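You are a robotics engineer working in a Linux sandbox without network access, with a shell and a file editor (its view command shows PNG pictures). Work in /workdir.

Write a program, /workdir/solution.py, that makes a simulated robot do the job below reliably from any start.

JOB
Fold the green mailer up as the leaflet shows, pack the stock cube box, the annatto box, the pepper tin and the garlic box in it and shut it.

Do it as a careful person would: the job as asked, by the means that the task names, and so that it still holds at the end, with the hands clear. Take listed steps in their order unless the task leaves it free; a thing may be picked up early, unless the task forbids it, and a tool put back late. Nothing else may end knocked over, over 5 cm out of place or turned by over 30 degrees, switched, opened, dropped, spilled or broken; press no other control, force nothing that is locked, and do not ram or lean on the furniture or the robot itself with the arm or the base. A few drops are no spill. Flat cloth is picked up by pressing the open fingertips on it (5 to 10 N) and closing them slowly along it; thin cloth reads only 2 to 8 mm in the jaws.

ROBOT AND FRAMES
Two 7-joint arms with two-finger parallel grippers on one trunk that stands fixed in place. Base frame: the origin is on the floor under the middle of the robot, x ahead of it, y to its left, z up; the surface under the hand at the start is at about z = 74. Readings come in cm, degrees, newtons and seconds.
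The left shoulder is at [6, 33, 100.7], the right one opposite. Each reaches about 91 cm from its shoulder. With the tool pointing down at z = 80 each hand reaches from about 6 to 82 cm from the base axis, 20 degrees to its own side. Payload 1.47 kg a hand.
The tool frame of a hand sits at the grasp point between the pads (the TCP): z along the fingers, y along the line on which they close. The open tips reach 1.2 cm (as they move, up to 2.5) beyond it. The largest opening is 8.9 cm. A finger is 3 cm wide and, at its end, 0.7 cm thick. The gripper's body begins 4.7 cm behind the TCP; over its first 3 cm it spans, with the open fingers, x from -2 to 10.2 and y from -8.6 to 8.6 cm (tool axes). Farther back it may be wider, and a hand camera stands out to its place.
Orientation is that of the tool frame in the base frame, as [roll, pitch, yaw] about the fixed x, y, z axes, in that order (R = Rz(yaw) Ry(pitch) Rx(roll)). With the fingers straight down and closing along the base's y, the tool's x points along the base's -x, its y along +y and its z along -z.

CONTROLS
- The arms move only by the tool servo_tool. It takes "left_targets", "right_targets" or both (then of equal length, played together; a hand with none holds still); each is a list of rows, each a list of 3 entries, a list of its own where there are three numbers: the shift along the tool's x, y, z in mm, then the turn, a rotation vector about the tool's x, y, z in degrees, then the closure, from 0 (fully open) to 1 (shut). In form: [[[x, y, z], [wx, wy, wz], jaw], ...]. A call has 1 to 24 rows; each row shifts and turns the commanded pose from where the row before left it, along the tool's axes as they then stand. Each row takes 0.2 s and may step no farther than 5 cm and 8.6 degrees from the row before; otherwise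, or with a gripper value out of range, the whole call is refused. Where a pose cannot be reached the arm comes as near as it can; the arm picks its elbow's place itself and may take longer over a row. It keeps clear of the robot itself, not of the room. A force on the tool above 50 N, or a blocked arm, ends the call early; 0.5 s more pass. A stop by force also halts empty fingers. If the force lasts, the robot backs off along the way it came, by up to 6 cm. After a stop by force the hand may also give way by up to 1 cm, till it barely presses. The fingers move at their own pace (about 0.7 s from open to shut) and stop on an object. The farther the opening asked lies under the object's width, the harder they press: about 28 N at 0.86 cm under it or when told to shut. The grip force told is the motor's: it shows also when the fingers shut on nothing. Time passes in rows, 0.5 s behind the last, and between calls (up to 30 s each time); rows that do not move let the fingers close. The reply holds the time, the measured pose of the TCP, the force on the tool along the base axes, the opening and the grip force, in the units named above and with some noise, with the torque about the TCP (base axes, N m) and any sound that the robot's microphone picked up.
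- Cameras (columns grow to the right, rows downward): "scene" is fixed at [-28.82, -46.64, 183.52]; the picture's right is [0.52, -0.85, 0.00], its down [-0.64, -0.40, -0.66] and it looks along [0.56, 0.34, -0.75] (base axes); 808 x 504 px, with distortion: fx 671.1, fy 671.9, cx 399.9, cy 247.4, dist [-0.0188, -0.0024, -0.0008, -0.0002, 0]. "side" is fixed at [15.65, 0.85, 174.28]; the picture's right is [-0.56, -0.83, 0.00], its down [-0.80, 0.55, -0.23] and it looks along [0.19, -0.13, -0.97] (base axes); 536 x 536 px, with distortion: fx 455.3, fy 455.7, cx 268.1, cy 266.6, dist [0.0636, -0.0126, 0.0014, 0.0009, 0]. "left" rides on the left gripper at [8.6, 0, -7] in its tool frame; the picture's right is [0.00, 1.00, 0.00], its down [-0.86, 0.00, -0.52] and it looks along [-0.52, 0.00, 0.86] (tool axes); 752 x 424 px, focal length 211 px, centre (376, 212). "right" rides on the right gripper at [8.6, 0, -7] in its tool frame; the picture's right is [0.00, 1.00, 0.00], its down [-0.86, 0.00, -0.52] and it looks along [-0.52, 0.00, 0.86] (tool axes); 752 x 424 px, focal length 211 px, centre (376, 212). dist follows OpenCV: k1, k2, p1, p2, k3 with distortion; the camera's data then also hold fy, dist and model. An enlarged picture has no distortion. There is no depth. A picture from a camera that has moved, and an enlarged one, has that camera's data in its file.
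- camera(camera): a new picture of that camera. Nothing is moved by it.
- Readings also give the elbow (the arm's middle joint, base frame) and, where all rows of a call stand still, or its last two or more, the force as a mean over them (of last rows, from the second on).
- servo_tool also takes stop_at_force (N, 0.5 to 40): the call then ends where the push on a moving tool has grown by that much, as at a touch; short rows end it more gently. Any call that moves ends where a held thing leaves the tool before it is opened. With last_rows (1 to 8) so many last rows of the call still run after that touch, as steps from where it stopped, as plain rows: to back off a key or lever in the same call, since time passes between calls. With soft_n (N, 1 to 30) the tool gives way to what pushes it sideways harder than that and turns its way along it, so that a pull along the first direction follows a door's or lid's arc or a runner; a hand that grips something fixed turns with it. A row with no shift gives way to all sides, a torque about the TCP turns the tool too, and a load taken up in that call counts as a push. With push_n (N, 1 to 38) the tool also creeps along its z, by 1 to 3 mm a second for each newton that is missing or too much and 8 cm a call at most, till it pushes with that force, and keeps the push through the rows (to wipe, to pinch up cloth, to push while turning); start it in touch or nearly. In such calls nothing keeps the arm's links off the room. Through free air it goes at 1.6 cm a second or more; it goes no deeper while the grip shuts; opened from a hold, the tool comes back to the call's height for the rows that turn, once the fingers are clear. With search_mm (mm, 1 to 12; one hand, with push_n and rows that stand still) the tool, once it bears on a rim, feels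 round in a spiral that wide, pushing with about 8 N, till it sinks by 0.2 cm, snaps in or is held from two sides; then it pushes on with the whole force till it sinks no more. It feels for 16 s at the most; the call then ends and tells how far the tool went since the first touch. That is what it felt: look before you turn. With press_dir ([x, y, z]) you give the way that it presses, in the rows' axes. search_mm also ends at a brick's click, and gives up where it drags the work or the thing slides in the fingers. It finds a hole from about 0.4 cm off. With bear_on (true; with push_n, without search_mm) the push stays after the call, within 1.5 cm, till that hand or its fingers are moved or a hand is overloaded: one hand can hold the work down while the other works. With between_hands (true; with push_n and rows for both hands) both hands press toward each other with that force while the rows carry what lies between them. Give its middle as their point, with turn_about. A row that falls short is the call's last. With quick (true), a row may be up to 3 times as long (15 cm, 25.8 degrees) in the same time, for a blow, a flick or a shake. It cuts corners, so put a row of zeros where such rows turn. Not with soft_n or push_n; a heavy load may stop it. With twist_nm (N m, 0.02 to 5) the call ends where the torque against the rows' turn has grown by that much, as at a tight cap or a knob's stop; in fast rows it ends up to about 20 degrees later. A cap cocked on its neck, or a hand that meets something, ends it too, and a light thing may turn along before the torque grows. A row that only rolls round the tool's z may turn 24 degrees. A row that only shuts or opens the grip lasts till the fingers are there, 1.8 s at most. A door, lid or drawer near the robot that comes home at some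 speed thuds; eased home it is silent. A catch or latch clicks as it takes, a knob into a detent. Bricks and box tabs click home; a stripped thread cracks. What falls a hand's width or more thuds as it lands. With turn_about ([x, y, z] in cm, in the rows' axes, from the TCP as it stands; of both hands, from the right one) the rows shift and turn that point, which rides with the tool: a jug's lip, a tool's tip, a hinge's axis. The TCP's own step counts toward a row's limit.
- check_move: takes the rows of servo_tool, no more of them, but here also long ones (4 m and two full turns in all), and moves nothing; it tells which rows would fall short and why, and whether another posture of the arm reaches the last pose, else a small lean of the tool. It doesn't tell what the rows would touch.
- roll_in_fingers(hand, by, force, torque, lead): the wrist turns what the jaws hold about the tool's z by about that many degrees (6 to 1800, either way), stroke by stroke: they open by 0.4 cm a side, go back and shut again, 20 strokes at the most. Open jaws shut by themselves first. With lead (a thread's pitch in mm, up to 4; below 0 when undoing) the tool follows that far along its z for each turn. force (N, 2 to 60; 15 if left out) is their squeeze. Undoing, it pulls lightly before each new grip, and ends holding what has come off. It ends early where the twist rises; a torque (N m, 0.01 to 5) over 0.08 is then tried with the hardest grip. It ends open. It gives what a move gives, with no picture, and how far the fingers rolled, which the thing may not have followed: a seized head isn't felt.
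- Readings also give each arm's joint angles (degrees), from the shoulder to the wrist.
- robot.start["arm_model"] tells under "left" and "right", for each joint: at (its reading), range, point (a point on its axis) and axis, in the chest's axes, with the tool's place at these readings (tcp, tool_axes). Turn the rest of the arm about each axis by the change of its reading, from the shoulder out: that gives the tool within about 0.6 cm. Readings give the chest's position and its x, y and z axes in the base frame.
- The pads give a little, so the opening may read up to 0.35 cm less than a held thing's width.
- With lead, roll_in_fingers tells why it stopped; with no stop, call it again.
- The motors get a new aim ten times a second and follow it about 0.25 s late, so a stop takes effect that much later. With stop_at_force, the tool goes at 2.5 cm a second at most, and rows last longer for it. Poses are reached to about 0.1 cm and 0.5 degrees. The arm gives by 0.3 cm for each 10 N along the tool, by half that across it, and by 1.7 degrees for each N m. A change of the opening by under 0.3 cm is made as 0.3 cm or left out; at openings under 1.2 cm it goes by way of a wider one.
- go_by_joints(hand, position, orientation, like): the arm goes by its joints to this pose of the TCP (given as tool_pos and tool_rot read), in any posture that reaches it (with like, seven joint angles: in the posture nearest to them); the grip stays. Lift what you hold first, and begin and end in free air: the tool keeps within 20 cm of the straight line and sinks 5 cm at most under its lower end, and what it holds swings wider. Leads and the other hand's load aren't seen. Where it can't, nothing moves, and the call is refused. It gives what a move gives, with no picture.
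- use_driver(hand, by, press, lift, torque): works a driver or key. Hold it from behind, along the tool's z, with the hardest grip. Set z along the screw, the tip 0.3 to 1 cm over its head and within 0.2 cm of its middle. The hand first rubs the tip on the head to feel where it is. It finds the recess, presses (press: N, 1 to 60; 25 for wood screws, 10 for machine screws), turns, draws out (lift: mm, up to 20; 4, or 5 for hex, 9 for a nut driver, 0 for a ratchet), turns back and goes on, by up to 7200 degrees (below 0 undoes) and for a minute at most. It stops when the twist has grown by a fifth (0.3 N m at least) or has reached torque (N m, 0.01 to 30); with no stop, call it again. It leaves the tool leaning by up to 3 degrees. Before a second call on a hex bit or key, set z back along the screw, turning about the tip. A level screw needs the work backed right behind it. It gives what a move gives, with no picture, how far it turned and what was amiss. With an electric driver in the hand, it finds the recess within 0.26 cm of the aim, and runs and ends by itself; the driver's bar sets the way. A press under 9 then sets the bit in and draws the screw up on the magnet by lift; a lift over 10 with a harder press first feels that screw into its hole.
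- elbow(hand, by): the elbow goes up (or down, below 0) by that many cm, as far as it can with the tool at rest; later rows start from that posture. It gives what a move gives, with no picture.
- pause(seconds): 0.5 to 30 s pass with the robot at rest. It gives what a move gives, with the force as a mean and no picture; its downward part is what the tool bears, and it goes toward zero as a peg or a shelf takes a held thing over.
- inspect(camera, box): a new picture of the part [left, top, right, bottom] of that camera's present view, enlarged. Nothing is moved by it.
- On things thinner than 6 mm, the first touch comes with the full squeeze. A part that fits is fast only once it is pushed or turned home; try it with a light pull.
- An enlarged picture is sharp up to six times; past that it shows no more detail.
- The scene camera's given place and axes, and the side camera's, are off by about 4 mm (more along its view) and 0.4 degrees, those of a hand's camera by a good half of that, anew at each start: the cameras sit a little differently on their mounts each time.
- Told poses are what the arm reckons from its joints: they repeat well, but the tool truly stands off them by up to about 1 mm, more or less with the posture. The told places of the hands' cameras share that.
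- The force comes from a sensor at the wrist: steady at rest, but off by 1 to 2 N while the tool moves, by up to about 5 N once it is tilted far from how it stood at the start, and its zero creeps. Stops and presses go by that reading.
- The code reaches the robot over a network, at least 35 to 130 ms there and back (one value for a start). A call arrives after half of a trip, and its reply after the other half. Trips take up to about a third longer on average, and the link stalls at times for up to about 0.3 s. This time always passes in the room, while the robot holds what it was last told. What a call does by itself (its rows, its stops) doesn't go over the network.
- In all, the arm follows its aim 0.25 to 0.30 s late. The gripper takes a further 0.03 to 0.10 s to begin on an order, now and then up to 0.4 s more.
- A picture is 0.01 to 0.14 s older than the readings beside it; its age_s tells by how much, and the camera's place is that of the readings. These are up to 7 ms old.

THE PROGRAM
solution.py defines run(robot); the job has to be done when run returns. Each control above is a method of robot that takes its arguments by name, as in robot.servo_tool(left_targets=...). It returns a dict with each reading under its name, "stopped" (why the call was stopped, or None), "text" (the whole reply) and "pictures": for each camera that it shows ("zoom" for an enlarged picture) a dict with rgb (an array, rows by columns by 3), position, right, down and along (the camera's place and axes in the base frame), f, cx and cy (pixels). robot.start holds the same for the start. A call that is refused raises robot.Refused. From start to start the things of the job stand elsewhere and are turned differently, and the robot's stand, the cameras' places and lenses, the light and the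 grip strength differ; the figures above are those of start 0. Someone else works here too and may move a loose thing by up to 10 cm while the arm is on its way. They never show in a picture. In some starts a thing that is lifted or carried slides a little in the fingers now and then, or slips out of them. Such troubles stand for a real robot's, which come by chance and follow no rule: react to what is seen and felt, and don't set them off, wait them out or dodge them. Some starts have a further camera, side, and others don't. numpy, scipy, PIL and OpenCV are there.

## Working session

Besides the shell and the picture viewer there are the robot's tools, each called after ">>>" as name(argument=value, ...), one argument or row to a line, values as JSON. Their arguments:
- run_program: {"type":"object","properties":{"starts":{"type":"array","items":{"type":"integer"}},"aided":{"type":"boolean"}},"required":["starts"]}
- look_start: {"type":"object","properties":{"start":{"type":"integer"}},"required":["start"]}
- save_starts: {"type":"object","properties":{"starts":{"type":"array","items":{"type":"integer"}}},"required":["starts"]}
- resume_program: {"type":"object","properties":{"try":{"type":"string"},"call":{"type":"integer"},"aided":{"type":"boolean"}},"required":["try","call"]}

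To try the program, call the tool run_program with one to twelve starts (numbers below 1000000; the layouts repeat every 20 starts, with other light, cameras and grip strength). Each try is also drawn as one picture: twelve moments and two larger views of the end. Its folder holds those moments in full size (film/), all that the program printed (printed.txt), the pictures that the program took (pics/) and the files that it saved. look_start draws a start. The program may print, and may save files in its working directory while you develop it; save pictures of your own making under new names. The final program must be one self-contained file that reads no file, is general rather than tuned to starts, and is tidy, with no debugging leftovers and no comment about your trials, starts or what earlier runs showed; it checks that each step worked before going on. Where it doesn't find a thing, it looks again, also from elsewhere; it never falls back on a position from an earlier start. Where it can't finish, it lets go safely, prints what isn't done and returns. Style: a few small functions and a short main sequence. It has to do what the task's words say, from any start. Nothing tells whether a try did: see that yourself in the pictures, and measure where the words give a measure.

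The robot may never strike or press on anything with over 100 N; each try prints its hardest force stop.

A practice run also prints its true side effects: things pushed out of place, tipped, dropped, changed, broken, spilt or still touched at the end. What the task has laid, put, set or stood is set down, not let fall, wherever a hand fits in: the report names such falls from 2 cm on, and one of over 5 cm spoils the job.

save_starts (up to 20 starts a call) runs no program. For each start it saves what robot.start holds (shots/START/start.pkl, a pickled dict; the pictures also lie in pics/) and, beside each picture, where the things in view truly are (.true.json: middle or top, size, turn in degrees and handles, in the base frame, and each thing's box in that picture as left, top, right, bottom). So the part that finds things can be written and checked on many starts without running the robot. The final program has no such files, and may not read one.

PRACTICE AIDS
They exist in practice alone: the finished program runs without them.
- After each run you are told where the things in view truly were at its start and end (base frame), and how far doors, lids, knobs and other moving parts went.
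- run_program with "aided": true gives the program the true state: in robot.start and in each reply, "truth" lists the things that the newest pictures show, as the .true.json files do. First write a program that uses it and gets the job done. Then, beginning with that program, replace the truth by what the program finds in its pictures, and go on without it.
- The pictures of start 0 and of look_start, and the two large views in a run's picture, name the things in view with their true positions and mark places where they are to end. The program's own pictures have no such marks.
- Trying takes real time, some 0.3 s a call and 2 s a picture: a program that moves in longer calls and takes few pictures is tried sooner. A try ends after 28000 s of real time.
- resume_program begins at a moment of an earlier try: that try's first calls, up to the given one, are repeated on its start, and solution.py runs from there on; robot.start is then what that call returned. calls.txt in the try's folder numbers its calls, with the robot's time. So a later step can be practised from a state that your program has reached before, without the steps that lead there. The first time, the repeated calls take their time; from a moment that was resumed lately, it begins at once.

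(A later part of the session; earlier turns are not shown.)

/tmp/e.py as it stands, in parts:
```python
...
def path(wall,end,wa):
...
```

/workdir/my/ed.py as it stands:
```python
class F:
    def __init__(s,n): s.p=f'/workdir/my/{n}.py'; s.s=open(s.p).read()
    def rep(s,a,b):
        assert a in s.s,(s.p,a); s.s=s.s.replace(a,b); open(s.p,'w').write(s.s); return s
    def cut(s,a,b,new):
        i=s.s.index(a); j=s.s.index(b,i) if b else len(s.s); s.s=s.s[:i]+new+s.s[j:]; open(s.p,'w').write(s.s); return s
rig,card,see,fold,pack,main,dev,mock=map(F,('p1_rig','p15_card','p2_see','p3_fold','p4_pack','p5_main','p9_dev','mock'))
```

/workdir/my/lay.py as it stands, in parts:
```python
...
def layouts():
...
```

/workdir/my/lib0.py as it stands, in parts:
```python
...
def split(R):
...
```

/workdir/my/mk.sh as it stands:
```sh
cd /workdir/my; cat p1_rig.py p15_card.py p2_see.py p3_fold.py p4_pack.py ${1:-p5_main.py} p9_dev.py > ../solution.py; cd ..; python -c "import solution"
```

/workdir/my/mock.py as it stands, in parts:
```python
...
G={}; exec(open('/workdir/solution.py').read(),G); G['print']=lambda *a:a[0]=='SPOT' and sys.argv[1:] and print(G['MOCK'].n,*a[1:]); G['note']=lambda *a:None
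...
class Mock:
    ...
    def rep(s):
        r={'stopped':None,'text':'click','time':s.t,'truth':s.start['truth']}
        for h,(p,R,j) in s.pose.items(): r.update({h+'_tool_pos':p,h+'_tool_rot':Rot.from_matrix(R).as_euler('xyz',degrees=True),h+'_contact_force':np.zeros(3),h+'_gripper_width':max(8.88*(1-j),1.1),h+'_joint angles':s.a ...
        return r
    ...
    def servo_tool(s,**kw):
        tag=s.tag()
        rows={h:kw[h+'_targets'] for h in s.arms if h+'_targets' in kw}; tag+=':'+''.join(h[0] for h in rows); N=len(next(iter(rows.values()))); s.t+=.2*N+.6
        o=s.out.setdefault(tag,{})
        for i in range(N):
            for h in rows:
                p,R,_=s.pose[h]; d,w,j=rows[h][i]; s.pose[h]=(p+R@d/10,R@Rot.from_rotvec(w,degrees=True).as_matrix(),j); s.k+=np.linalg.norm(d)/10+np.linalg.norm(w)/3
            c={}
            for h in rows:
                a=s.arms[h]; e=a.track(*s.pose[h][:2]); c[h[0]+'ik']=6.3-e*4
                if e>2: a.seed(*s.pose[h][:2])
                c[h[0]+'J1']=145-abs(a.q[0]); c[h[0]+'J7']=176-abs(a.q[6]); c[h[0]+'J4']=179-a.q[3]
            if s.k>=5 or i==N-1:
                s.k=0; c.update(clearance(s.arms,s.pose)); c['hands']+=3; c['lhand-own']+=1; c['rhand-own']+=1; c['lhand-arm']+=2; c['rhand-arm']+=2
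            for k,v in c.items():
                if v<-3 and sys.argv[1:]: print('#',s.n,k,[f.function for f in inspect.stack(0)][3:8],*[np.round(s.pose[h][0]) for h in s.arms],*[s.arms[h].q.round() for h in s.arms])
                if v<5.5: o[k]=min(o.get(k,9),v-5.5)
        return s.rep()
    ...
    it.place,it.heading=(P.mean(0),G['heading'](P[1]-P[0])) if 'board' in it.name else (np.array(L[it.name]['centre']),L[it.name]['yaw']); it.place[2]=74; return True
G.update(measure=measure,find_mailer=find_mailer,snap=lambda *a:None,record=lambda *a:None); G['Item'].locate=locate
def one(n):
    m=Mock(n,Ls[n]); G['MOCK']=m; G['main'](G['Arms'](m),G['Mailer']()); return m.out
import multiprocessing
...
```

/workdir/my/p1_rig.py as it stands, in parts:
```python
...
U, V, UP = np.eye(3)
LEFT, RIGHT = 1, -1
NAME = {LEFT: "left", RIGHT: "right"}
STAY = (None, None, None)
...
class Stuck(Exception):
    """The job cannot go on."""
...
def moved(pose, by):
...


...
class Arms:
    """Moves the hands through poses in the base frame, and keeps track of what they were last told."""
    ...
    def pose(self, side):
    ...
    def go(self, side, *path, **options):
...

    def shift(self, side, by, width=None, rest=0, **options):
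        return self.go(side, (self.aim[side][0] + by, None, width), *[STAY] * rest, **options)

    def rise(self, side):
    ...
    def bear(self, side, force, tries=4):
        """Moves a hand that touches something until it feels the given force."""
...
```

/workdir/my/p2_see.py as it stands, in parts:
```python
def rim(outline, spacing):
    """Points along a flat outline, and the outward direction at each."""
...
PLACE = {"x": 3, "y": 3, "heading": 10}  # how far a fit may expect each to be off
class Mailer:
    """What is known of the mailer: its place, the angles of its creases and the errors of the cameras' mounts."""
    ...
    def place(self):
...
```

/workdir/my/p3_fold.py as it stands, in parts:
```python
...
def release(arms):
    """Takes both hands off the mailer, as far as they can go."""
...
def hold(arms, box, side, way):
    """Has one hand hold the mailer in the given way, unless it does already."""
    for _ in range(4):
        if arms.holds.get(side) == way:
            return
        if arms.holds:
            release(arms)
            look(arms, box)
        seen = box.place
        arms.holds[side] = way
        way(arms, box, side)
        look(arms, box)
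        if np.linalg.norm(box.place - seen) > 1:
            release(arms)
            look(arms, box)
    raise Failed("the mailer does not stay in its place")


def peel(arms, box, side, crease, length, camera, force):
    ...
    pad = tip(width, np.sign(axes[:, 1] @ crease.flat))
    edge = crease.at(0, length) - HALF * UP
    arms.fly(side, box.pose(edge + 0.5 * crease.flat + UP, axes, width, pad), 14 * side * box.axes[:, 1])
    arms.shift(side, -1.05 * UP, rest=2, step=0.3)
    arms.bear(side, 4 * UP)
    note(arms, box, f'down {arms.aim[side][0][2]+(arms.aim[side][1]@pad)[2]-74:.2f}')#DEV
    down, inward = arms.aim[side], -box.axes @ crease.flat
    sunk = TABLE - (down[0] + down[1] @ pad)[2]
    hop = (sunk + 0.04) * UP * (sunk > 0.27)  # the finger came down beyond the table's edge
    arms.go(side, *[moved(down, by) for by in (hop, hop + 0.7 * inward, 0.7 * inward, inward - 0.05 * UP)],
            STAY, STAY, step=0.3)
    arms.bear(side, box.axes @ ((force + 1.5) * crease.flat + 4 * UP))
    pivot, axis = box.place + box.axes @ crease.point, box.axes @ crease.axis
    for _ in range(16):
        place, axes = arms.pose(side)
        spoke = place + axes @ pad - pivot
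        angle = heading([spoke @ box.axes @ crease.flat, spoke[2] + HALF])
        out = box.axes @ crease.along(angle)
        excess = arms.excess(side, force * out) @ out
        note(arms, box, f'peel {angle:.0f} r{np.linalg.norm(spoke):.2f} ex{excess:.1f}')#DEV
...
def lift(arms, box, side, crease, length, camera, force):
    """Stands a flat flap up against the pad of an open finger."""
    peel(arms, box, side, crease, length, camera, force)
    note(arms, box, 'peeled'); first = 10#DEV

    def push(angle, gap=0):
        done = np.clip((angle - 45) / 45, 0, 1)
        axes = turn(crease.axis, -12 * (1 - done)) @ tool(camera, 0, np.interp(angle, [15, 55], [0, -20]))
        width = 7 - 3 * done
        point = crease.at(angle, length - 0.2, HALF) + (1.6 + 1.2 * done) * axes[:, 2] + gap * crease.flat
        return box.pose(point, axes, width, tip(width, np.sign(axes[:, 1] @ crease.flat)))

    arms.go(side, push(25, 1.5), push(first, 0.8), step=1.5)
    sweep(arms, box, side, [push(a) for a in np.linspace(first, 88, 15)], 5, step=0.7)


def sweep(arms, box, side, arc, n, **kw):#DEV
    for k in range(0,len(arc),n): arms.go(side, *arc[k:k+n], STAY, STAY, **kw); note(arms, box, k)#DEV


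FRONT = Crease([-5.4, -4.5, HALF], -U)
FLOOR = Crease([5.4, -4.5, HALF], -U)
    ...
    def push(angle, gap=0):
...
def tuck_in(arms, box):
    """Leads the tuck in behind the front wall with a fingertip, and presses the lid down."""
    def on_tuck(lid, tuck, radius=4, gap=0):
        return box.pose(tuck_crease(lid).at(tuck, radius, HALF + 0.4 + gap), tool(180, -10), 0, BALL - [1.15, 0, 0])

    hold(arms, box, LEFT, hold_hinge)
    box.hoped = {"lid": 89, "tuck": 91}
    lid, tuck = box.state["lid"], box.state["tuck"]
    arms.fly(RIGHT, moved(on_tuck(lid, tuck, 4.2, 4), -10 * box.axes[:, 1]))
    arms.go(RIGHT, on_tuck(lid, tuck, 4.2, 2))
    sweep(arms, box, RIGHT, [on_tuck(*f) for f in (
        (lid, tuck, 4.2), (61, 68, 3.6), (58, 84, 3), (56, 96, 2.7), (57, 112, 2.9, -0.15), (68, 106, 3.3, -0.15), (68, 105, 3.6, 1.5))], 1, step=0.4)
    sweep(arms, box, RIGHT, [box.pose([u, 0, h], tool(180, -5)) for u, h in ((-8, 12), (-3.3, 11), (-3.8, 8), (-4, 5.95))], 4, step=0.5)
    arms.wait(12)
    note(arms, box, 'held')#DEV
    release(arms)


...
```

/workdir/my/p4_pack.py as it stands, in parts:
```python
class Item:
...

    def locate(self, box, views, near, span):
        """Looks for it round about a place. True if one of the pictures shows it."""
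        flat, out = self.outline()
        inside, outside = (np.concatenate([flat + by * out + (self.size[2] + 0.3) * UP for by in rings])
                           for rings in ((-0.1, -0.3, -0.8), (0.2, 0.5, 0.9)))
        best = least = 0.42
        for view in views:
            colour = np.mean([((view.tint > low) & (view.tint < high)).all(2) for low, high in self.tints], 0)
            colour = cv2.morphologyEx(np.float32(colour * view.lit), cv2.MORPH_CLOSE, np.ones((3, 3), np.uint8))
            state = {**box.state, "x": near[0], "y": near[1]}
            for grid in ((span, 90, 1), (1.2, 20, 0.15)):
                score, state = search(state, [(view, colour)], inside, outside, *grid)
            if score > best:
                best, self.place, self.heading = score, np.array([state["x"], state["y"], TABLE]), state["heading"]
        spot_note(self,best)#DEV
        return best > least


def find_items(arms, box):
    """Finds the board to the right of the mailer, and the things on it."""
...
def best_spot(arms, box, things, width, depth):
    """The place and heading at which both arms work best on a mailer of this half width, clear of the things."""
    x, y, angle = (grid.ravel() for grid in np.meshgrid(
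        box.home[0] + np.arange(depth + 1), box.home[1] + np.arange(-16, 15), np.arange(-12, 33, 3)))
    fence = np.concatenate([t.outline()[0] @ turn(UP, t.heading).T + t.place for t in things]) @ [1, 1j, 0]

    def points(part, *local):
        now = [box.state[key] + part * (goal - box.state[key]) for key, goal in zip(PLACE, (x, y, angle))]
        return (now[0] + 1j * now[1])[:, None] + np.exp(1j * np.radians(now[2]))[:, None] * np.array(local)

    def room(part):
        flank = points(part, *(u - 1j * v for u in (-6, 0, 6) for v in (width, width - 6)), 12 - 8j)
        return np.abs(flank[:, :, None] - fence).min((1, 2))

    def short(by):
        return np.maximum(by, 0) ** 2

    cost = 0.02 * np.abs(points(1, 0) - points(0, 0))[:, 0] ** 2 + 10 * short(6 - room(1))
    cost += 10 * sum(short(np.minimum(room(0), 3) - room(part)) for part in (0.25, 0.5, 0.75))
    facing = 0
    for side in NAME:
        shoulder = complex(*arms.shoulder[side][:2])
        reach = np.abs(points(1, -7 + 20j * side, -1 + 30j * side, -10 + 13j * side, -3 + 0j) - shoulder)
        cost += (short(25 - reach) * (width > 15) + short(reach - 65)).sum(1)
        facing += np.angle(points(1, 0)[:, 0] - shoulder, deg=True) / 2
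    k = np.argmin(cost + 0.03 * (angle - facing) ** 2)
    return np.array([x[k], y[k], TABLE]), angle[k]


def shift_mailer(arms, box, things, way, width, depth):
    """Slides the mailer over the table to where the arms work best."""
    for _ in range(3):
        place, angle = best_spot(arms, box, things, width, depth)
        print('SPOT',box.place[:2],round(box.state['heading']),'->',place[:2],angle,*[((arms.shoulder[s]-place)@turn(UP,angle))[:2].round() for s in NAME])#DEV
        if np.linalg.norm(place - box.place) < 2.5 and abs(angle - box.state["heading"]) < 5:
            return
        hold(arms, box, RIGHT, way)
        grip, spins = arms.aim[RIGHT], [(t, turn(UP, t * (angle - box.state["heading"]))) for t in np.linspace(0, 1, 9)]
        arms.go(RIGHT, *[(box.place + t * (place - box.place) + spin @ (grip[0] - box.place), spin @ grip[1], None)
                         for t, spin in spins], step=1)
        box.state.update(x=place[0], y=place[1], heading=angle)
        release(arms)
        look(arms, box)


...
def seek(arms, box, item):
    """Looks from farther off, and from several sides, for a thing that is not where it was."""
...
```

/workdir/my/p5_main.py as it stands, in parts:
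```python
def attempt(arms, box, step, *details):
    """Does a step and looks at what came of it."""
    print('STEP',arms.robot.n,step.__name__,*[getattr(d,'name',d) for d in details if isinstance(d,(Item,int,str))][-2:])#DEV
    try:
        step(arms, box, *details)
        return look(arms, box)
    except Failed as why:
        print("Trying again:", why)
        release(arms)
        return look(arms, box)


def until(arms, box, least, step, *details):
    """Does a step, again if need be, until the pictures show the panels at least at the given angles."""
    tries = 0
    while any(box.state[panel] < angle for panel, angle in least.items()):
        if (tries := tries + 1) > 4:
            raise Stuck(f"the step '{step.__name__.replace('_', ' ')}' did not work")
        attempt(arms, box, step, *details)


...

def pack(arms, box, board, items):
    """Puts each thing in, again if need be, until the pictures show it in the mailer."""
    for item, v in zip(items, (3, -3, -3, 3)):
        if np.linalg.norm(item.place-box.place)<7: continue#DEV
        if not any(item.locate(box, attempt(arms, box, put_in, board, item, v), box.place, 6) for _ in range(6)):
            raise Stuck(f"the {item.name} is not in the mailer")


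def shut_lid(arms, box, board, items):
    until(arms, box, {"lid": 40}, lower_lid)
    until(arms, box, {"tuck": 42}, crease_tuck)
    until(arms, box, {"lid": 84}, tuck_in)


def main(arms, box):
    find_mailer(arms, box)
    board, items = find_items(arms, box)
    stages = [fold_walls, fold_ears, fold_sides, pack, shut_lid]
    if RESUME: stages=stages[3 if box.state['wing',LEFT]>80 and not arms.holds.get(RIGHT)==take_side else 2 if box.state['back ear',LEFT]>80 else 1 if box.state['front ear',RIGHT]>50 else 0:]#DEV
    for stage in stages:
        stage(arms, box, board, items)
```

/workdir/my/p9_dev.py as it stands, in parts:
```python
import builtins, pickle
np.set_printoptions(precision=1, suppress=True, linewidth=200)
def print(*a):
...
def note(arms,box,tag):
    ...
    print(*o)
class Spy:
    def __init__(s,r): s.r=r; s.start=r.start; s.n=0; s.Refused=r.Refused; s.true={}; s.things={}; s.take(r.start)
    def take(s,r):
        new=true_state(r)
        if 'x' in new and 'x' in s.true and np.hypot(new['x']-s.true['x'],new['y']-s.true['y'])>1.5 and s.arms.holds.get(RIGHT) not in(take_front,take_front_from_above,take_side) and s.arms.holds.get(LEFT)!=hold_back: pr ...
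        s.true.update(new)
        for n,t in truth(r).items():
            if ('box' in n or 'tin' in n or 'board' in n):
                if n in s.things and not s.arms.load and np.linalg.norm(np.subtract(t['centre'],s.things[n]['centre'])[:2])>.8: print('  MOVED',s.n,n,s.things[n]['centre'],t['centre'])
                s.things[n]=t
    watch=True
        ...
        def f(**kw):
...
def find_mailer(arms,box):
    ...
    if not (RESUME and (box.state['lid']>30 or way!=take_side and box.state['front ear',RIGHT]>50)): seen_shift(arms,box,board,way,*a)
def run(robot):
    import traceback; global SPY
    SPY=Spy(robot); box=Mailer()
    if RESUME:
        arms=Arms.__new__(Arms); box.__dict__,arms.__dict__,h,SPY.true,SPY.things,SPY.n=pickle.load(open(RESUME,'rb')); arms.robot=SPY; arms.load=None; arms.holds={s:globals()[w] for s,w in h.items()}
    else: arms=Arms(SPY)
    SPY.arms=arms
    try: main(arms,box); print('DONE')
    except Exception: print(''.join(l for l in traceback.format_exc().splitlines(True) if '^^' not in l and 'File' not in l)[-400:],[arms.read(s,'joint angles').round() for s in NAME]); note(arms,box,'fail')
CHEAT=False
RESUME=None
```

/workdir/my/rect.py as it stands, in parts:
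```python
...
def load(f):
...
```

View /workdir/runs/067_start35/film.png

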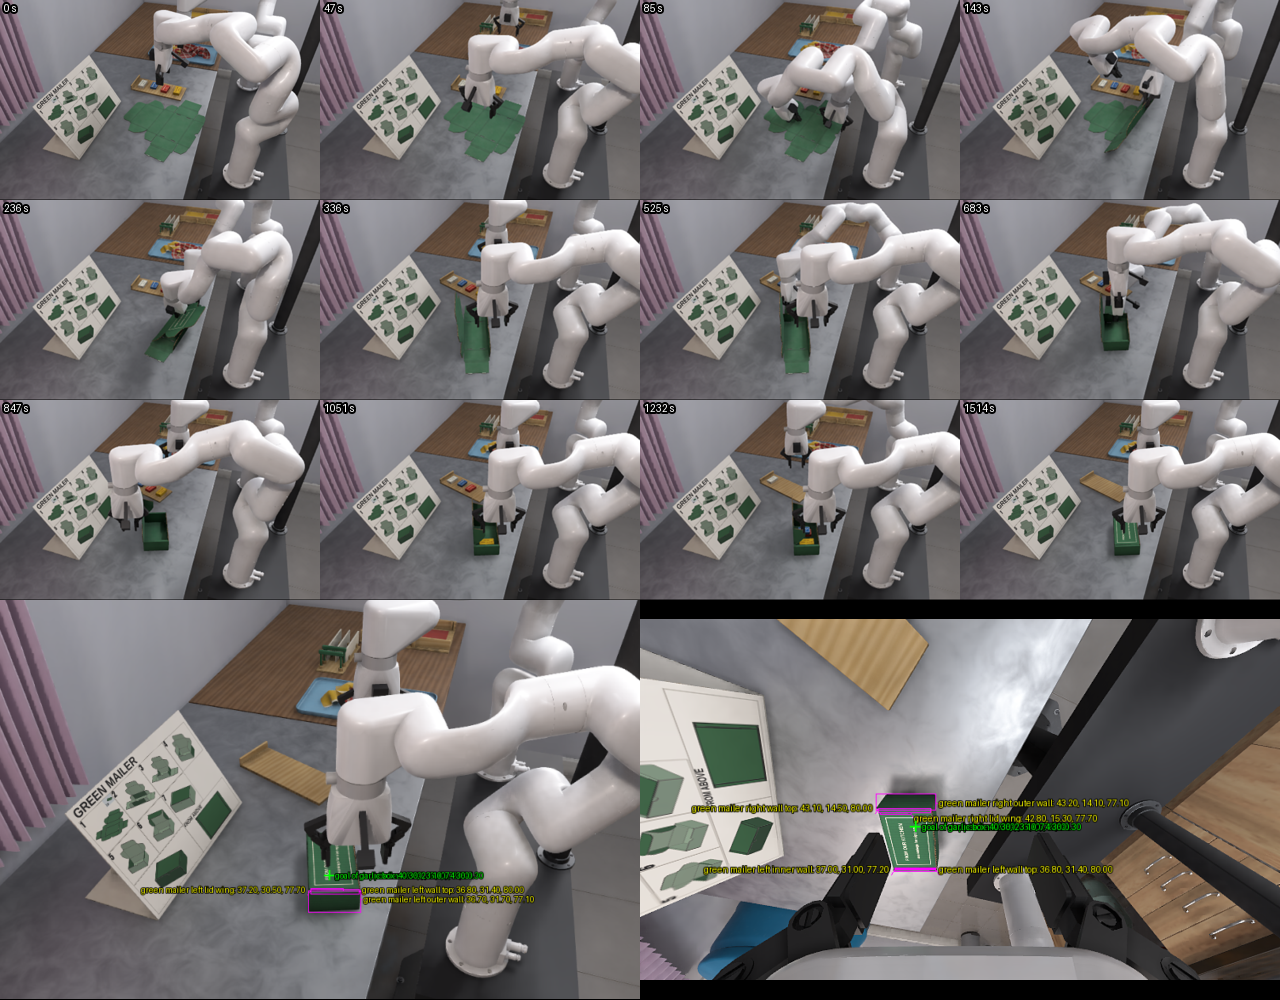

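```bash
cd /workdir/my && mkdir -p old067 && cp p1_rig.py p15_card.py p2_see.py p3_fold.py p4_pack.py p5_main.py p9_dev.py old067/ && python - <<'P'
from ed import *
import re
fold.cut("    hop = (sunk + 0.04)","    arms.bear(side, box.axes @ ((force + 1.5)",'''    if sunk > 0.27:  # the finger came down beyond the table's edge, and steps up over it
        for ahead, h in ((0, 0.25), (0.35, 0.25), (0.35, 0.02), (0.7, 0.02)):
            arms.go(side, moved(down, ahead * inward + (sunk + h) * UP), STAY, step=0.3)
        down = moved(down, (sunk - 0.15) * UP)
    arms.go(side, moved(down, 0.7 * inward), moved(down, inward - 0.05 * UP), STAY, STAY, step=0.3)
''')
fold.cut("def sweep(","FRONT = Crease","")
fold.rep("    note(arms, box, 'peeled'); first = 10#DEV\n","").rep("push(first, 0.8)","push(10, 0.8)").rep("np.linspace(first, 88, 15)","np.linspace(10, 88, 15)")
fold.cut("    sweep(arms, box, RIGHT, [on_tuck(*f)","    sweep(arms, box, RIGHT, [box.pose([u, 0, h]",'''    for figures in ((lid, tuck, 4.2), (61, 68, 3.6), (58, 84, 3), (56, 96, 2.7), (57, 112, 2.9, -0.15),
                    (68, 106, 3.3, -0.15), (68, 105, 3.6, 1.5)):
        arms.go(RIGHT, on_tuck(*figures), STAY, STAY, step=0.4)
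''')
fold.s=re.sub(r"sweep\(arms, box, (\w+), (.*), \d+, step=([\d.]+)\)",r"arms.sweep(\1, \2, \3)",fold.s); fold.rep('','')
rig.rep('''    def shift(self, side, by, width=None, rest=0, **options):
        return self.go(side, (self.aim[side][0] + by, None, width), *[STAY] * rest, **options)
''','''    def sweep(self, side, path, step):
        self.go(side, *path, STAY, STAY, step=step)

    def shift(self, side, by, rest=0, **options):
        return self.go(side, moved(self.aim[side], by), *[STAY] * rest, **options)
''')
dev.rep("class Spy:","def sweep(s,side,path,step,seen=Arms.sweep): seen(s,side,path,step); note(s,BOX,'sw')\nArms.sweep=sweep; BOX=None\nclass Spy:").rep("global SPY\n","global SPY,BOX\n").rep("    SPY.arms=arms\n","    SPY.arms=arms; BOX=box\n")
pack.cut("    fence = np.concatenate","    def short(by)",'''    border = rim(np.array([(6, width, 0), (6, -width, 0), (-6, -width, 0), (-6, width, 0)]), 1.5)[0] @ [1, 1j, 0]

    def points(part, *local):
        now = [box.state[key] + part * (goal - box.state[key]) for key, goal in zip(PLACE, (x, y, angle))]
        return (now[0] + 1j * now[1])[:, None] + np.exp(1j * np.radians(now[2]))[:, None] * np.array(local)

    def room(part):
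        return np.min([thing.distance(points(part, *border, 12 - 8j)).min(1) for thing in things], 0)

''')
pack.rep("    cost += 10 * sum(short(np.minimum(room(0), 3) - room(part)) for part in (0.25, 0.5, 0.75))\n",
 "    cost += 1000 * short(np.minimum(room(0), 2.5) - np.min([room(part) for part in np.linspace(0.1, 1, 10)], 0))\n")
pack.rep('''    def locate(self, box, views, near, span):''','''    def distance(self, points):
        """How far points of the table, given as complex numbers, lie outside it."""
        local = (points - complex(*self.place[:2])) * np.exp(-1j * np.radians(self.heading))
        return np.maximum(np.abs(local.real) - self.size[0] / 2, np.abs(local.imag) - self.size[1] / 2)

    def locate(self, box, views, near, span):''')
main.cut("def pack(","def shut_lid(",'''def is_packed(arms, box, item, views):
    """Whether the pictures show a thing in the mailer. If it should be near and is not seen, it is sought."""
    if not item.locate(box, views, box.place, 6) and np.linalg.norm(item.place - box.place) < 18:
        seek(arms, box, item)
    return (np.abs((item.place - box.place) @ box.axes) < [5.4, 8.5, 1]).all()


def pack(arms, box, board, items):
    """Stacks the things two by two in the mailer, with new tries for one that was moved or has slipped."""
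    for item, v in zip(items, (3, -3, -3, 3)):
        if np.linalg.norm(item.place-box.place)<7: continue#DEV
        if not any(is_packed(arms, box, item, attempt(arms, box, put_in, board, item, v)) for _ in range(6)):
            raise Stuck(f"the {item.name} is not in the mailer")


''')
i=main.s.index("def main("); old=main.s[i:]
main.cut("def main(",None,'''def run(robot):
    arms, box = Arms(robot), Mailer()
    stages = [fold_walls, fold_ears, fold_sides, pack, shut_lid]
    try:
        find_mailer(arms, box)
        board, items = find_items(arms, box)
        while stages:
            stages[0](arms, box, board, items)
            del stages[0]
        print("The mailer is folded, packed and shut.")
    except (Failed, Stuck) as why:
        print(f"Stopped: {why}. Not done: {', '.join(map(title, stages))}.")
        release(arms)
        for side in NAME:
            with suppress(Failed):
                arms.rise(side)
''')
main.rep("def attempt(",'def title(step):\n    return step.__name__.replace("_", " ")\n\n\ndef attempt(').rep("{step.__name__.replace('_', ' ')}","{title(step)}")
dev.rep("import builtins, pickle\n","import builtins, pickle\n"+old.rstrip()+"\n")
mock.rep("h+'_gripper_width':max(8.88*(1-j),1.1)","h+'_gripper_width':3.5 if s.A and s.A.load else max(8.88*(1-j),1.1)").rep("s.k=0\n        s.pose","s.k=0; s.A=None\n        s.pose").rep("G['main'](G['Arms'](m),","m.A=G['Arms'](m); G['main'](m.A,").rep("G.update(measure=measure,","G.update(is_packed=lambda *a:True,measure=measure,")
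P
cd /workdir; sh my/mk.sh; grep -n "sweep" my/p3_fold.py | cut -c1-150; export OMP_NUM_THREADS=1 OPENBLAS_NUM_THREADS=1; time python my/mock.py $(seq 0 19) 2>&1 > my/mock.out; grep -- '->' my/mock.out | sed 's/\[ */[/g;s/  */ /g' | awk '{k=$1; s=$0; sub(/^[0-9]+ /,"",s); split(s,a," -> "); split(a[2],b," \\[-"); if(!(k in o)) o[k]=a[1]; if(l[k]!=b[1]) o[k]=o[k]" > "b[1]; l[k]=b[1]} END{for(k=0;k<20;k++) print k,o[k]}'; grep -v -- '->' my/mock.out
```

```text
116:    arms.sweep(side, [push(a) for a in np.linspace(10, 88, 15)], 0.7)
142:    arms.sweep(RIGHT, [front_grip(box, a) for a in np.linspace(90, 45, 8)], 1)
146:    arms.sweep(RIGHT, [front_grip(box, a) for a in np.linspace(45, 0, 8)], 1)
154:    arms.sweep(RIGHT, arc, 0.6)
175:    arms.sweep(LEFT, arc[:16], 1.5)
176:    arms.sweep(LEFT, arc[16:], 1)
211:    arms.sweep(side, arc, 1)
235:    arms.sweep(LEFT, [behind_flap(box, crease, 98, length, 2, axes)], 1)
237:    arms.sweep(LEFT, [start], 0.7)
273:    arms.sweep(side, [push(a) for a in range(25, 90, 5)], 1)
277:    arms.sweep(side, roll, 0.5)
337:    arms.sweep(side, arc, 1)
353:    arms.sweep(RIGHT, [push_lid(box, a) for a in np.linspace(box.state["lid"], 84, 12)], 0.7)
389:    arms.sweep(RIGHT, by_edge((76, 60), (68, 75), (60, 94)), 0.5)
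391:    arms.sweep(RIGHT, by_edge((58, 75), (57, 58), (57, 42)), 0.5)
408:    arms.sweep(RIGHT, [box.pose([u, 0, h], tool(180, -5)) for u, h in ((-8, 12), (-3.3, 11), (-3.8, 8), (-4, 5.95))], 0.5)
0 [34.1 6.5] -6 > [41.1 13.5] 9 > [42.1 14.5] 12 > [37.1 13.5] 12
1 [31.7 15.5] 10 > [42.7 17.5] 12 > [34.7 16.5] 15
2 [34.2 19.3] -23 > [43.2 17.3] 15 > [44.2 17.3] 15 > [37.2 17.3] 15
3 [36.6 24.4] -10 > [44.6 21.4] 18 > [44.6 20.4] 18 > [39.6 22.4] 21
4 [33.3 2.8] 10 > [40.3 10.8] 6 > [41.3 11.8] 9 > [36.3 10.8] 9
5 [33.3 14.6] -3 > [43.3 24.6] 18 > [36.3 24.6] 24
6 [34.9 15.5] 16 > [41.9 13.5] 12 > [37.9 13.5] 12
7 [35. 20.9] -8 > [36. 5.9] -3 > [35. 6.9] 6
8 [29.2 11.3] 7 > [40.2 13.3] 6 > [32.2 13.3] 12
9 [40.1 22.7] -19 > [40.1 31.7] 15 > [48.1 26.7] 30 > [50.1 24.7] 30 > [42.1 23.7] 21
10 [42.3 17.2] 17 > [44.3 23.2] 18 > [43.3 23.2] 21
11 [44.8 21.9] -21 > [44.8 20.9] 18
12 [33.1 4.7] -8 > [35.1 12.7] -12 > [42.1 13.7] 12 > [36.1 13.7] 12
13 [40. 17.2] 33 > [44. 19.2] 18 > [45. 20.2] 18 > [43. 20.2] 18
14 [31.1 28.2] 3 > [40.1 27.2] 9 > [41.1 28.2] 15 > [34.1 28.2] 27
15 [37.4 13.9] -12 > [40.4 27.9] 9 > [44.4 21.9] 18 > [40.4 22.9] 21
16 [31.8 21.8] -1 > [42.8 24.8] 18 > [34.8 24.8] 24
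17 [32.2 -1.9] 33 > [39.2 7.1] 6 > [40.2 7.1] 6 > [35.2 7.1] 6
18 [43.1 26.3] 12 > [45.1 22.3] 21 > [45.1 21.3] 18
19 [49.9 24.7] -13 > [49.9 18.7] 15 > [49.9 17.7] 15
# 9 rik ['go', 'rise', 'swing', 'park', 'look'] [ 35.  40. 103.] [54.  4. 99.] [-17. -35.   2. 138.   1.  77. 104.] [  32.   38.    0.   59.   12.   93. -128.]
# 9 rik ['go', 'fly', 'fold_wing', 'attempt', 'until'] [45. 32. 79.] [61. 15. 97.] [  -7.    4.    9.  146.   -1.   30. -147.] [ 23.  58.  36.  36. -13.  82. -76.]
# 9 rik ['go', 'fly', 'fold_wing', 'attempt', 'until'] [45. 32. 79.] [64. 17. 95.] [  -7.    4.    9.  146.   -1.   30. -147.] [ 27.  57.  25.  37.  -3.  76. -80.]
# 9 rik ['go', 'fly', 'fold_wing', 'attempt', 'until'] [45. 32. 79.] [64. 17. 95.] [  -7.    4.    9.  146.   -1.   30. -147.] [ 27.  57.  25.  37.  -3.  76. -80.]
# 9 rik ['go', 'fly', 'fold_wing', 'attempt', 'until'] [45. 32. 79.] [64. 17. 94.] [  -7.    4.    9.  146.   -1.   30. -147.] [ 27.  58.  24.  37.  -2.  75. -80.]
# 9 rik ['go', 'fly', 'fold_wing', 'attempt', 'until'] [45. 32. 79.] [64. 17. 94.] [  -7.    4.    9.  146.   -1.   30. -147.] [ 27.  58.  24.  37.  -2.  75. -81.]
# 9 rik ['go', 'fly', 'fold_wing', 'attempt', 'until'] [45. 32. 79.] [64. 17. 94.] [  -7.    4.    9.  146.   -1.   30. -147.] [ 27.  58.  23.  37.  -2.  75. -81.]
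# 9 rik ['go', 'fly', 'fold_wing', 'attempt', 'until'] [45. 32. 79.] [64. 17. 93.] [  -7.    4.    9.  146.   -1.   30. -147.] [ 27.  58.  24.  38.  -2.  74. -81.]
# 9 rik ['go', 'fly', 'fold_wing', 'attempt', 'until'] [45. 32. 79.] [64. 17. 93.] [  -7.    4.    9.  146.   -1.   30. -147.] [ 25.  57.  28.  38.  -5.  72. -80.]
# 9 rik ['go', 'fly', 'fold_wing', 'attempt', 'until'] [45. 32. 79.] [64. 17. 92.] [  -7.    4.    9.  146.   -1.   30. -147.] [ 25.  57.  27.  39.  -5.  72. -80.]
# 9 rik ['go', 'fly', 'fold_wing', 'attempt', 'until'] [45. 32. 79.] [64. 17. 92.] [  -7.    4.    9.  146.   -1.   30. -147.] [ 25.  58.  26.  39.  -4.  71. -81.]
# 9 rik ['go', 'fly', 'fold_wing', 'attempt', 'until'] [45. 32. 79.] [64. 17. 91.] [  -7.    4.    9.  146.   -1.   30. -147.] [ 26.  58.  26.  40.  -4.  71. -81.]
# 9 rik ['go', 'fly', 'fold_wing', 'attempt', 'until'] [45. 32. 79.] [64. 17. 91.] [  -7.    4.    9.  146.   -1.   30. -147.] [ 26.  58.  25.  40.  -3.  71. -81.]
# 9 rik ['go', 'fly', 'fold_wing', 'attempt', 'until'] [45. 32. 79.] [64. 17. 90.] [  -7.    4.    9.  146.   -1.   30. -147.] [ 26.  59.  25.  41.  -3.  70. -81.]
# 9 rik ['go', 'fly', 'fold_wing', 'attempt', 'until'] [45. 32. 79.] [64. 17. 90.] [  -7.    4.    9.  146.   -1.   30. -147.] [ 26.  59.  24.  41.  -3.  70. -81.]
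# 9 rik ['go', 'fly', 'fold_wing', 'attempt', 'until'] [45. 32. 79.] [64. 17. 89.] [  -7.    4.    9.  146.   -1.   30. -147.] [ 27.  59.  23.  42.  -2.  70. -82.]
# 9 rik ['go', 'fly', 'fold_wing', 'attempt', 'until'] [45. 32. 79.] [64. 17. 89.] [  -7.    4.    9.  146.   -1.   30. -147.] [ 26.  59.  24.  42.  -3.  69. -82.]
# 9 rik ['go', 'fly', 'fold_wing', 'attempt', 'until'] [45. 32. 79.] [64. 17. 88.] [  -7.    4.    9.  146.   -1.   30. -147.] [ 26.  59.  24.  43.  -2.  69. -82.]
# 9 rik ['go', 'fly', 'fold_wing', 'attempt', 'until'] [45. 32. 79.] [64. 17. 88.] [  -7.    4.    9.  146.   -1.   30. -147.] [ 30.  71.  27.  23.  -8.  79. -81.]
# 9 rik ['go', 'fly', 'fold_wing', 'attempt', 'until'] [45. 32. 79.] [64. 17. 88.] [  -7.    4.    9.  146.   -1.   30. -147.] [ 30.  71.  27.  23.  -8.  79. -81.]
# 9 rik ['go', 'fly', 'fold_wing', 'attempt', 'until'] [45. 32. 79.] [64. 17. 88.] [  -7.    4.    9.  146.   -1.   30. -147.] [ 30.  71.  27.  23.  -8.  79. -81.]
# 9 rik ['go', 'sweep', 'sweep', 'fold_wing', 'attempt'] [45. 32. 79.] [63. 17. 88.] [  -7.    4.    9.  146.   -1.   30. -147.] [ 36.  70.   0.  24.  18.  81. -86.]
crease_walls/lift:r rhand-arm 9:4 11:4 2:3 3:3 19:3 0:2 +14|arms 11:2 19:2 9:1 2:0
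fold_ear:r hands 0:0 1:0 2:0 3:0 4:0 5:0 +14
roll_side:l lJ7 0:3 2:3 3:3 8:3 11:3 13:3 +9
fold_wing:r rhand-arm 0:1 1:1 2:1 3:1 4:1 5:1 +14|rik 9:10
look/park:r rJ1 2:4|rik 2:8|rJ7 9:1|arms 14:1
crease_tuck:r arms 10:2 9:1 11:1 14:1 15:1 18:1 +5|rhand-arm 10:1 9:0 11:0 19:0
shift_mailer/shift_mailer:r hands 15:2 4:1|rhand-arm 15:0
fold_ear:l arms 5:0 10:0 15:0 16:0 18:0
crease_walls/look:r rJ7 9:1
fold_ear/look:r rik 9:11
fold_wing/fly:r rik 9:21
tuck_in:r arms 19:1 10:0
tuck_in/release:r arms 19:1 10:0
tuck_in/release:l arms 19:1 10:0
crease_walls:r rhand-arm 11:0
set_back:l lJ4 14:1|lhand-arm 17:1
real	1m24.533s
user	2m40.572s
sys	0m2.921s
```

```bash
cd /workdir; grep -h SPOT runs/063_start29/log.txt runs/063_start34/log.txt runs/063_start25/log.txt runs/060_start12/log.txt | uniq | cut -c1-100 | awk 'NR<=40' | grep -v "^$" | head -24; grep '^9 \|^14 \|^12 ' my/mock.out | head -30 | uniq; python - <<'P'
import sys,pickle,numpy as np; sys.path.insert(0,'my')
from lay import layouts
L=layouts()
for n in (9,12,14,15,5,19,11):
    s=pickle.load(open(f'shots/{n}/start.pkl','rb')); print(n,L[n]['green mailer']['centre'],[L[n][k]['centre'][:2] for k in('stock cube box','garlic box')],np.round(s['arm_model']['right']['point'][0]),s['chest position'])
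P
```

```text
SPOT [40.1 22.8] -19 -> [40.1 27.8] 9 [-33.  10.] [-43. -55.]
SPOT [40.4 27.6] 9 -> [41.1 27.8] 18 [-32.  16.] [-52. -47.]
SPOT [41.1 27.8] 18 -> [41.1 27.8] 18 [-32.  16.] [-52. -47.]
SPOT [40.9 28.1] 19 -> [40.1 24.8] 24 [-28.  21.] [-55. -39.]
SPOT [40.1 24.8] 23 -> [40.1 24.8] 24 [-28.  21.] [-55. -39.]
SPOT [31.1 28.2] 3 -> [41.2 28.2] 12 [-33.  12.] [-47. -53.]
SPOT [41.3 28.2] 12 -> [41.2 28.2] 12 [-33.  12.] [-47. -53.]
SPOT [41.2 28.1] 12 -> [34.2 27.2] 27 [-23.  18.] [-52. -41.]
SPOT [34.2 27.1] 27 -> [34.2 27.2] 27 [-23.  18.] [-52. -41.]
SPOT [33.4 14.6] -3 -> [44.3 22.7] 18 [-33.  22.] [-54. -41.]
SPOT [44.3 22.7] 18 -> [44.3 22.7] 18 [-33.  22.] [-54. -41.]
SPOT [44.4 22.6] 18 -> [36.3 22.7] 21 [-25.  21.] [-48. -41.]
SPOT [36.2 22.7] 20 -> [36.3 22.7] 21 [-25.  21.] [-48. -41.]
SPOT [33.2  4.6] -8 -> [39.1 18.6] 6 [-31.  18.] [-38. -48.]
SPOT [39.2 18.7] 6 -> [43.1 17.6] 15 [-32.  24.] [-49. -39.]
SPOT [43.3 17.7] 15 -> [43.1 17.6] 15 [-32.  24.] [-49. -39.]
SPOT [43.3 18. ] 15 -> [36.1 18.6] 18 [-24.  23.] [-45. -40.]
SPOT [36.1 18.5] 18 -> [36.1 18.6] 18 [-24.  23.] [-45. -40.]
12 [33.1  4.7] -8 -> [35.1 12.7] -12 [-33.  14.] [-19. -51.]
12 [35.1 12.7] -12 -> [42.1 13.7] 12 [-31.  26.] [-45. -38.]
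12 [42.1 13.7] 12 -> [42.1 13.7] 12 [-31.  26.] [-45. -38.]
12 [42.1 13.7] 12 -> [36.1 13.7] 12 [-25.  25.] [-39. -39.]
12 [36.1 13.7] 12 -> [36.1 13.7] 12 [-25.  25.] [-39. -39.]
14 [31.1 28.2] 3 -> [40.1 27.2] 9 [-33.  11.] [-43. -54.]
14 [40.1 27.2] 9 -> [41.1 28.2] 15 [-33.  14.] [-50. -50.]
14 [41.1 28.2] 15 -> [41.1 28.2] 15 [-33.  14.] [-50. -50.]
14 [41.1 28.2] 15 -> [34.1 28.2] 27 [-23.  17.] [-53. -42.]
14 [34.1 28.2] 27 -> [34.1 28.2] 27 [-23.  17.] [-53. -42.]
9 [40.1 22.7] -19 -> [40.1 31.7] 15 [-33.  10.] [-50. -54.]
9 [40.1 31.7] 15 -> [48.1 26.7] 30 [-33.  27.] [-66. -31.]
9 [48.1 26.7] 30 -> [50.1 24.7] 30 [-34.  29.] [-67. -28.]
9 [50.1 24.7] 30 -> [42.1 23.7] 21 [-30.  22.] [-54. -40.]
9 [42.1 23.7] 21 -> [42.1 23.7] 21 [-30.  22.] [-54. -40.]
9 [40.1, 22.7, 74.1] [[46.4, -3.9], [61.9, -18.0]] [  6. -33.   0.] [-0.02, -0.0, 100.7]
12 [33.1, 4.7, 74.1] [[42.6, -21.6], [63.6, -21.8]] [  6. -33.   0.] [0.01, 0.0, 100.7]
14 [31.1, 28.2, 74.1] [[60.0, -3.4], [39.2, -6.8]] [  6. -33.   0.] [0.0, -0.01, 100.7]
15 [37.4, 13.9, 74.1] [[43.6, -12.7], [64.6, -13.0]] [  6. -33.   0.] [0.01, 0.02, 100.7]
5 [33.3, 14.6, 74.1] [[43.3, -11.4], [52.9, -30.1]] [  6. -33.   0.] [-0.0, 0.01, 100.7]
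19 [49.9, 24.7, 74.1] [[48.7, -20.8], [68.3, -13.2]] [  6. -33.   0.] [0.01, -0.01, 100.69]
11 [44.8, 21.9, 74.1] [[55.4, -18.9], [34.9, -23.1]] [  6. -33.   0.] [-0.0, -0.0, 100.7]
```

```bash
cd /workdir/my && python - <<'P'
from ed import *
pack.rep("        return np.maximum(np.abs(local.real) - self.size[0] / 2, np.abs(local.imag) - self.size[1] / 2)\n",
"""        beyond = np.array([np.abs(local.real) - self.size[0] / 2, np.abs(local.imag) - self.size[1] / 2])
        return np.hypot(*np.maximum(beyond, 0)) + np.minimum(beyond.max(0), 0)
""")
pack.rep("points(1, -7 + 20j * side, -1 + 30j * side, -10 + 13j * side, -3 + 0j) - shoulder)","points(1, -7 + 20j * side, 7 + 20j * side, -1 + 30j * side, -10 + 13j * side, -3) - shoulder)")
pack.rep("    for _ in range(3):\n        place, angle = best_spot","    for _ in range(4):\n        place, angle = best_spot")
mock.rep("if v<-3 and sys.argv[1:]:","if v<-3 and 1<len(sys.argv)<6:")
P
cat > /workdir/my/spots.sh <<'E'
cd /workdir; sh my/mk.sh; export OMP_NUM_THREADS=1 OPENBLAS_NUM_THREADS=1; python my/mock.py $(seq 0 19) > my/mock.out; grep -- '->' my/mock.out | sed 's/\[ */[/g;s/  */ /g' | awk '{k=$1; s=$0; sub(/^[0-9]+ /,"",s); split(s,a," -> "); split(a[2],b," \\[-"); if(!(k in o)) o[k]=a[1]; if(l[k]!=b[1]) o[k]=o[k]" > "b[1]; l[k]=b[1]} END{for(k=0;k<20;k++) print k,o[k]}' | sed 's/\.[0-9]*//g;s/[][]//g'; grep -v -- '->' my/mock.out
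E
sh /workdir/my/spots.sh
```

```text
0 34 6 -6 > 41 12 9 > 42 13 12 > 37 13 12
1 31 15 10 > 42 17 12 > 34 16 15
2 34 19 -23 > 43 17 15 > 44 17 15 > 37 17 15
3 36 24 -10 > 44 21 18 > 44 20 18 > 39 22 21
4 33 2 10 > 40 9 9 > 41 9 9 > 36 9 9
5 33 14 -3 > 43 23 15 > 36 22 21
6 34 15 16 > 41 13 12 > 37 13 12
7 35 20 -8 > 36 5 -3 > 35 6 6
8 29 11 7 > 40 13 6 > 32 13 12
9 40 22 -19 > 40 30 12 > 40 30 15 > 40 25 24 > 40 24 24
10 42 17 17 > 44 23 18 > 43 23 21
11 44 21 -21 > 44 20 18
12 33 4 -8 > 35 12 -12 > 42 13 12 > 36 13 12
13 40 17 33 > 44 19 18 > 45 20 18 > 43 20 18
14 31 28 3 > 40 27 9 > 41 28 15 > 34 28 27
15 37 13 -12 > 40 27 9 > 44 21 18 > 40 22 21
16 31 21 -1 > 42 24 15 > 34 24 24
17 32 -1 33 > 39 7 6 > 40 7 6 > 35 7 6
18 43 26 12 > 44 22 18 > 45 21 18 > 44 22 21
19 49 24 -13 > 49 17 15
crease_walls/lift:r rhand-arm 9:4 11:4 2:3 3:3 19:3 0:2 +14|arms 11:2 19:2 9:1 2:0
fold_ear:r hands 0:0 1:0 2:0 3:0 4:0 5:0 +14
roll_side:l lJ7 2:3 3:3 8:3 11:3 13:3 16:3 +9
fold_wing:r rhand-arm 0:1 1:1 2:1 3:1 4:1 5:1 +14
look/park:r rJ1 2:4|rik 2:8|rJ7 9:1|arms 14:1
crease_tuck:r arms 10:2 9:1 11:1 14:1 15:1 18:1 +5|rhand-arm 10:1 11:0 18:0 19:0
crease_walls/look:r rJ7 9:1
fold_ear:l arms 10:0 15:0 16:0 18:0
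tuck_in:r arms 19:1 10:0
tuck_in/release:r arms 19:1 10:0 18:0
tuck_in/release:l arms 19:1 10:0 18:0
crease_walls:r rhand-arm 11:0
set_back:l lJ4 14:1|lhand-arm 17:1
shift_mailer/shift_mailer:r hands 15:2|rhand-arm 15:0
nudge/release:l lJ7 16:0
```

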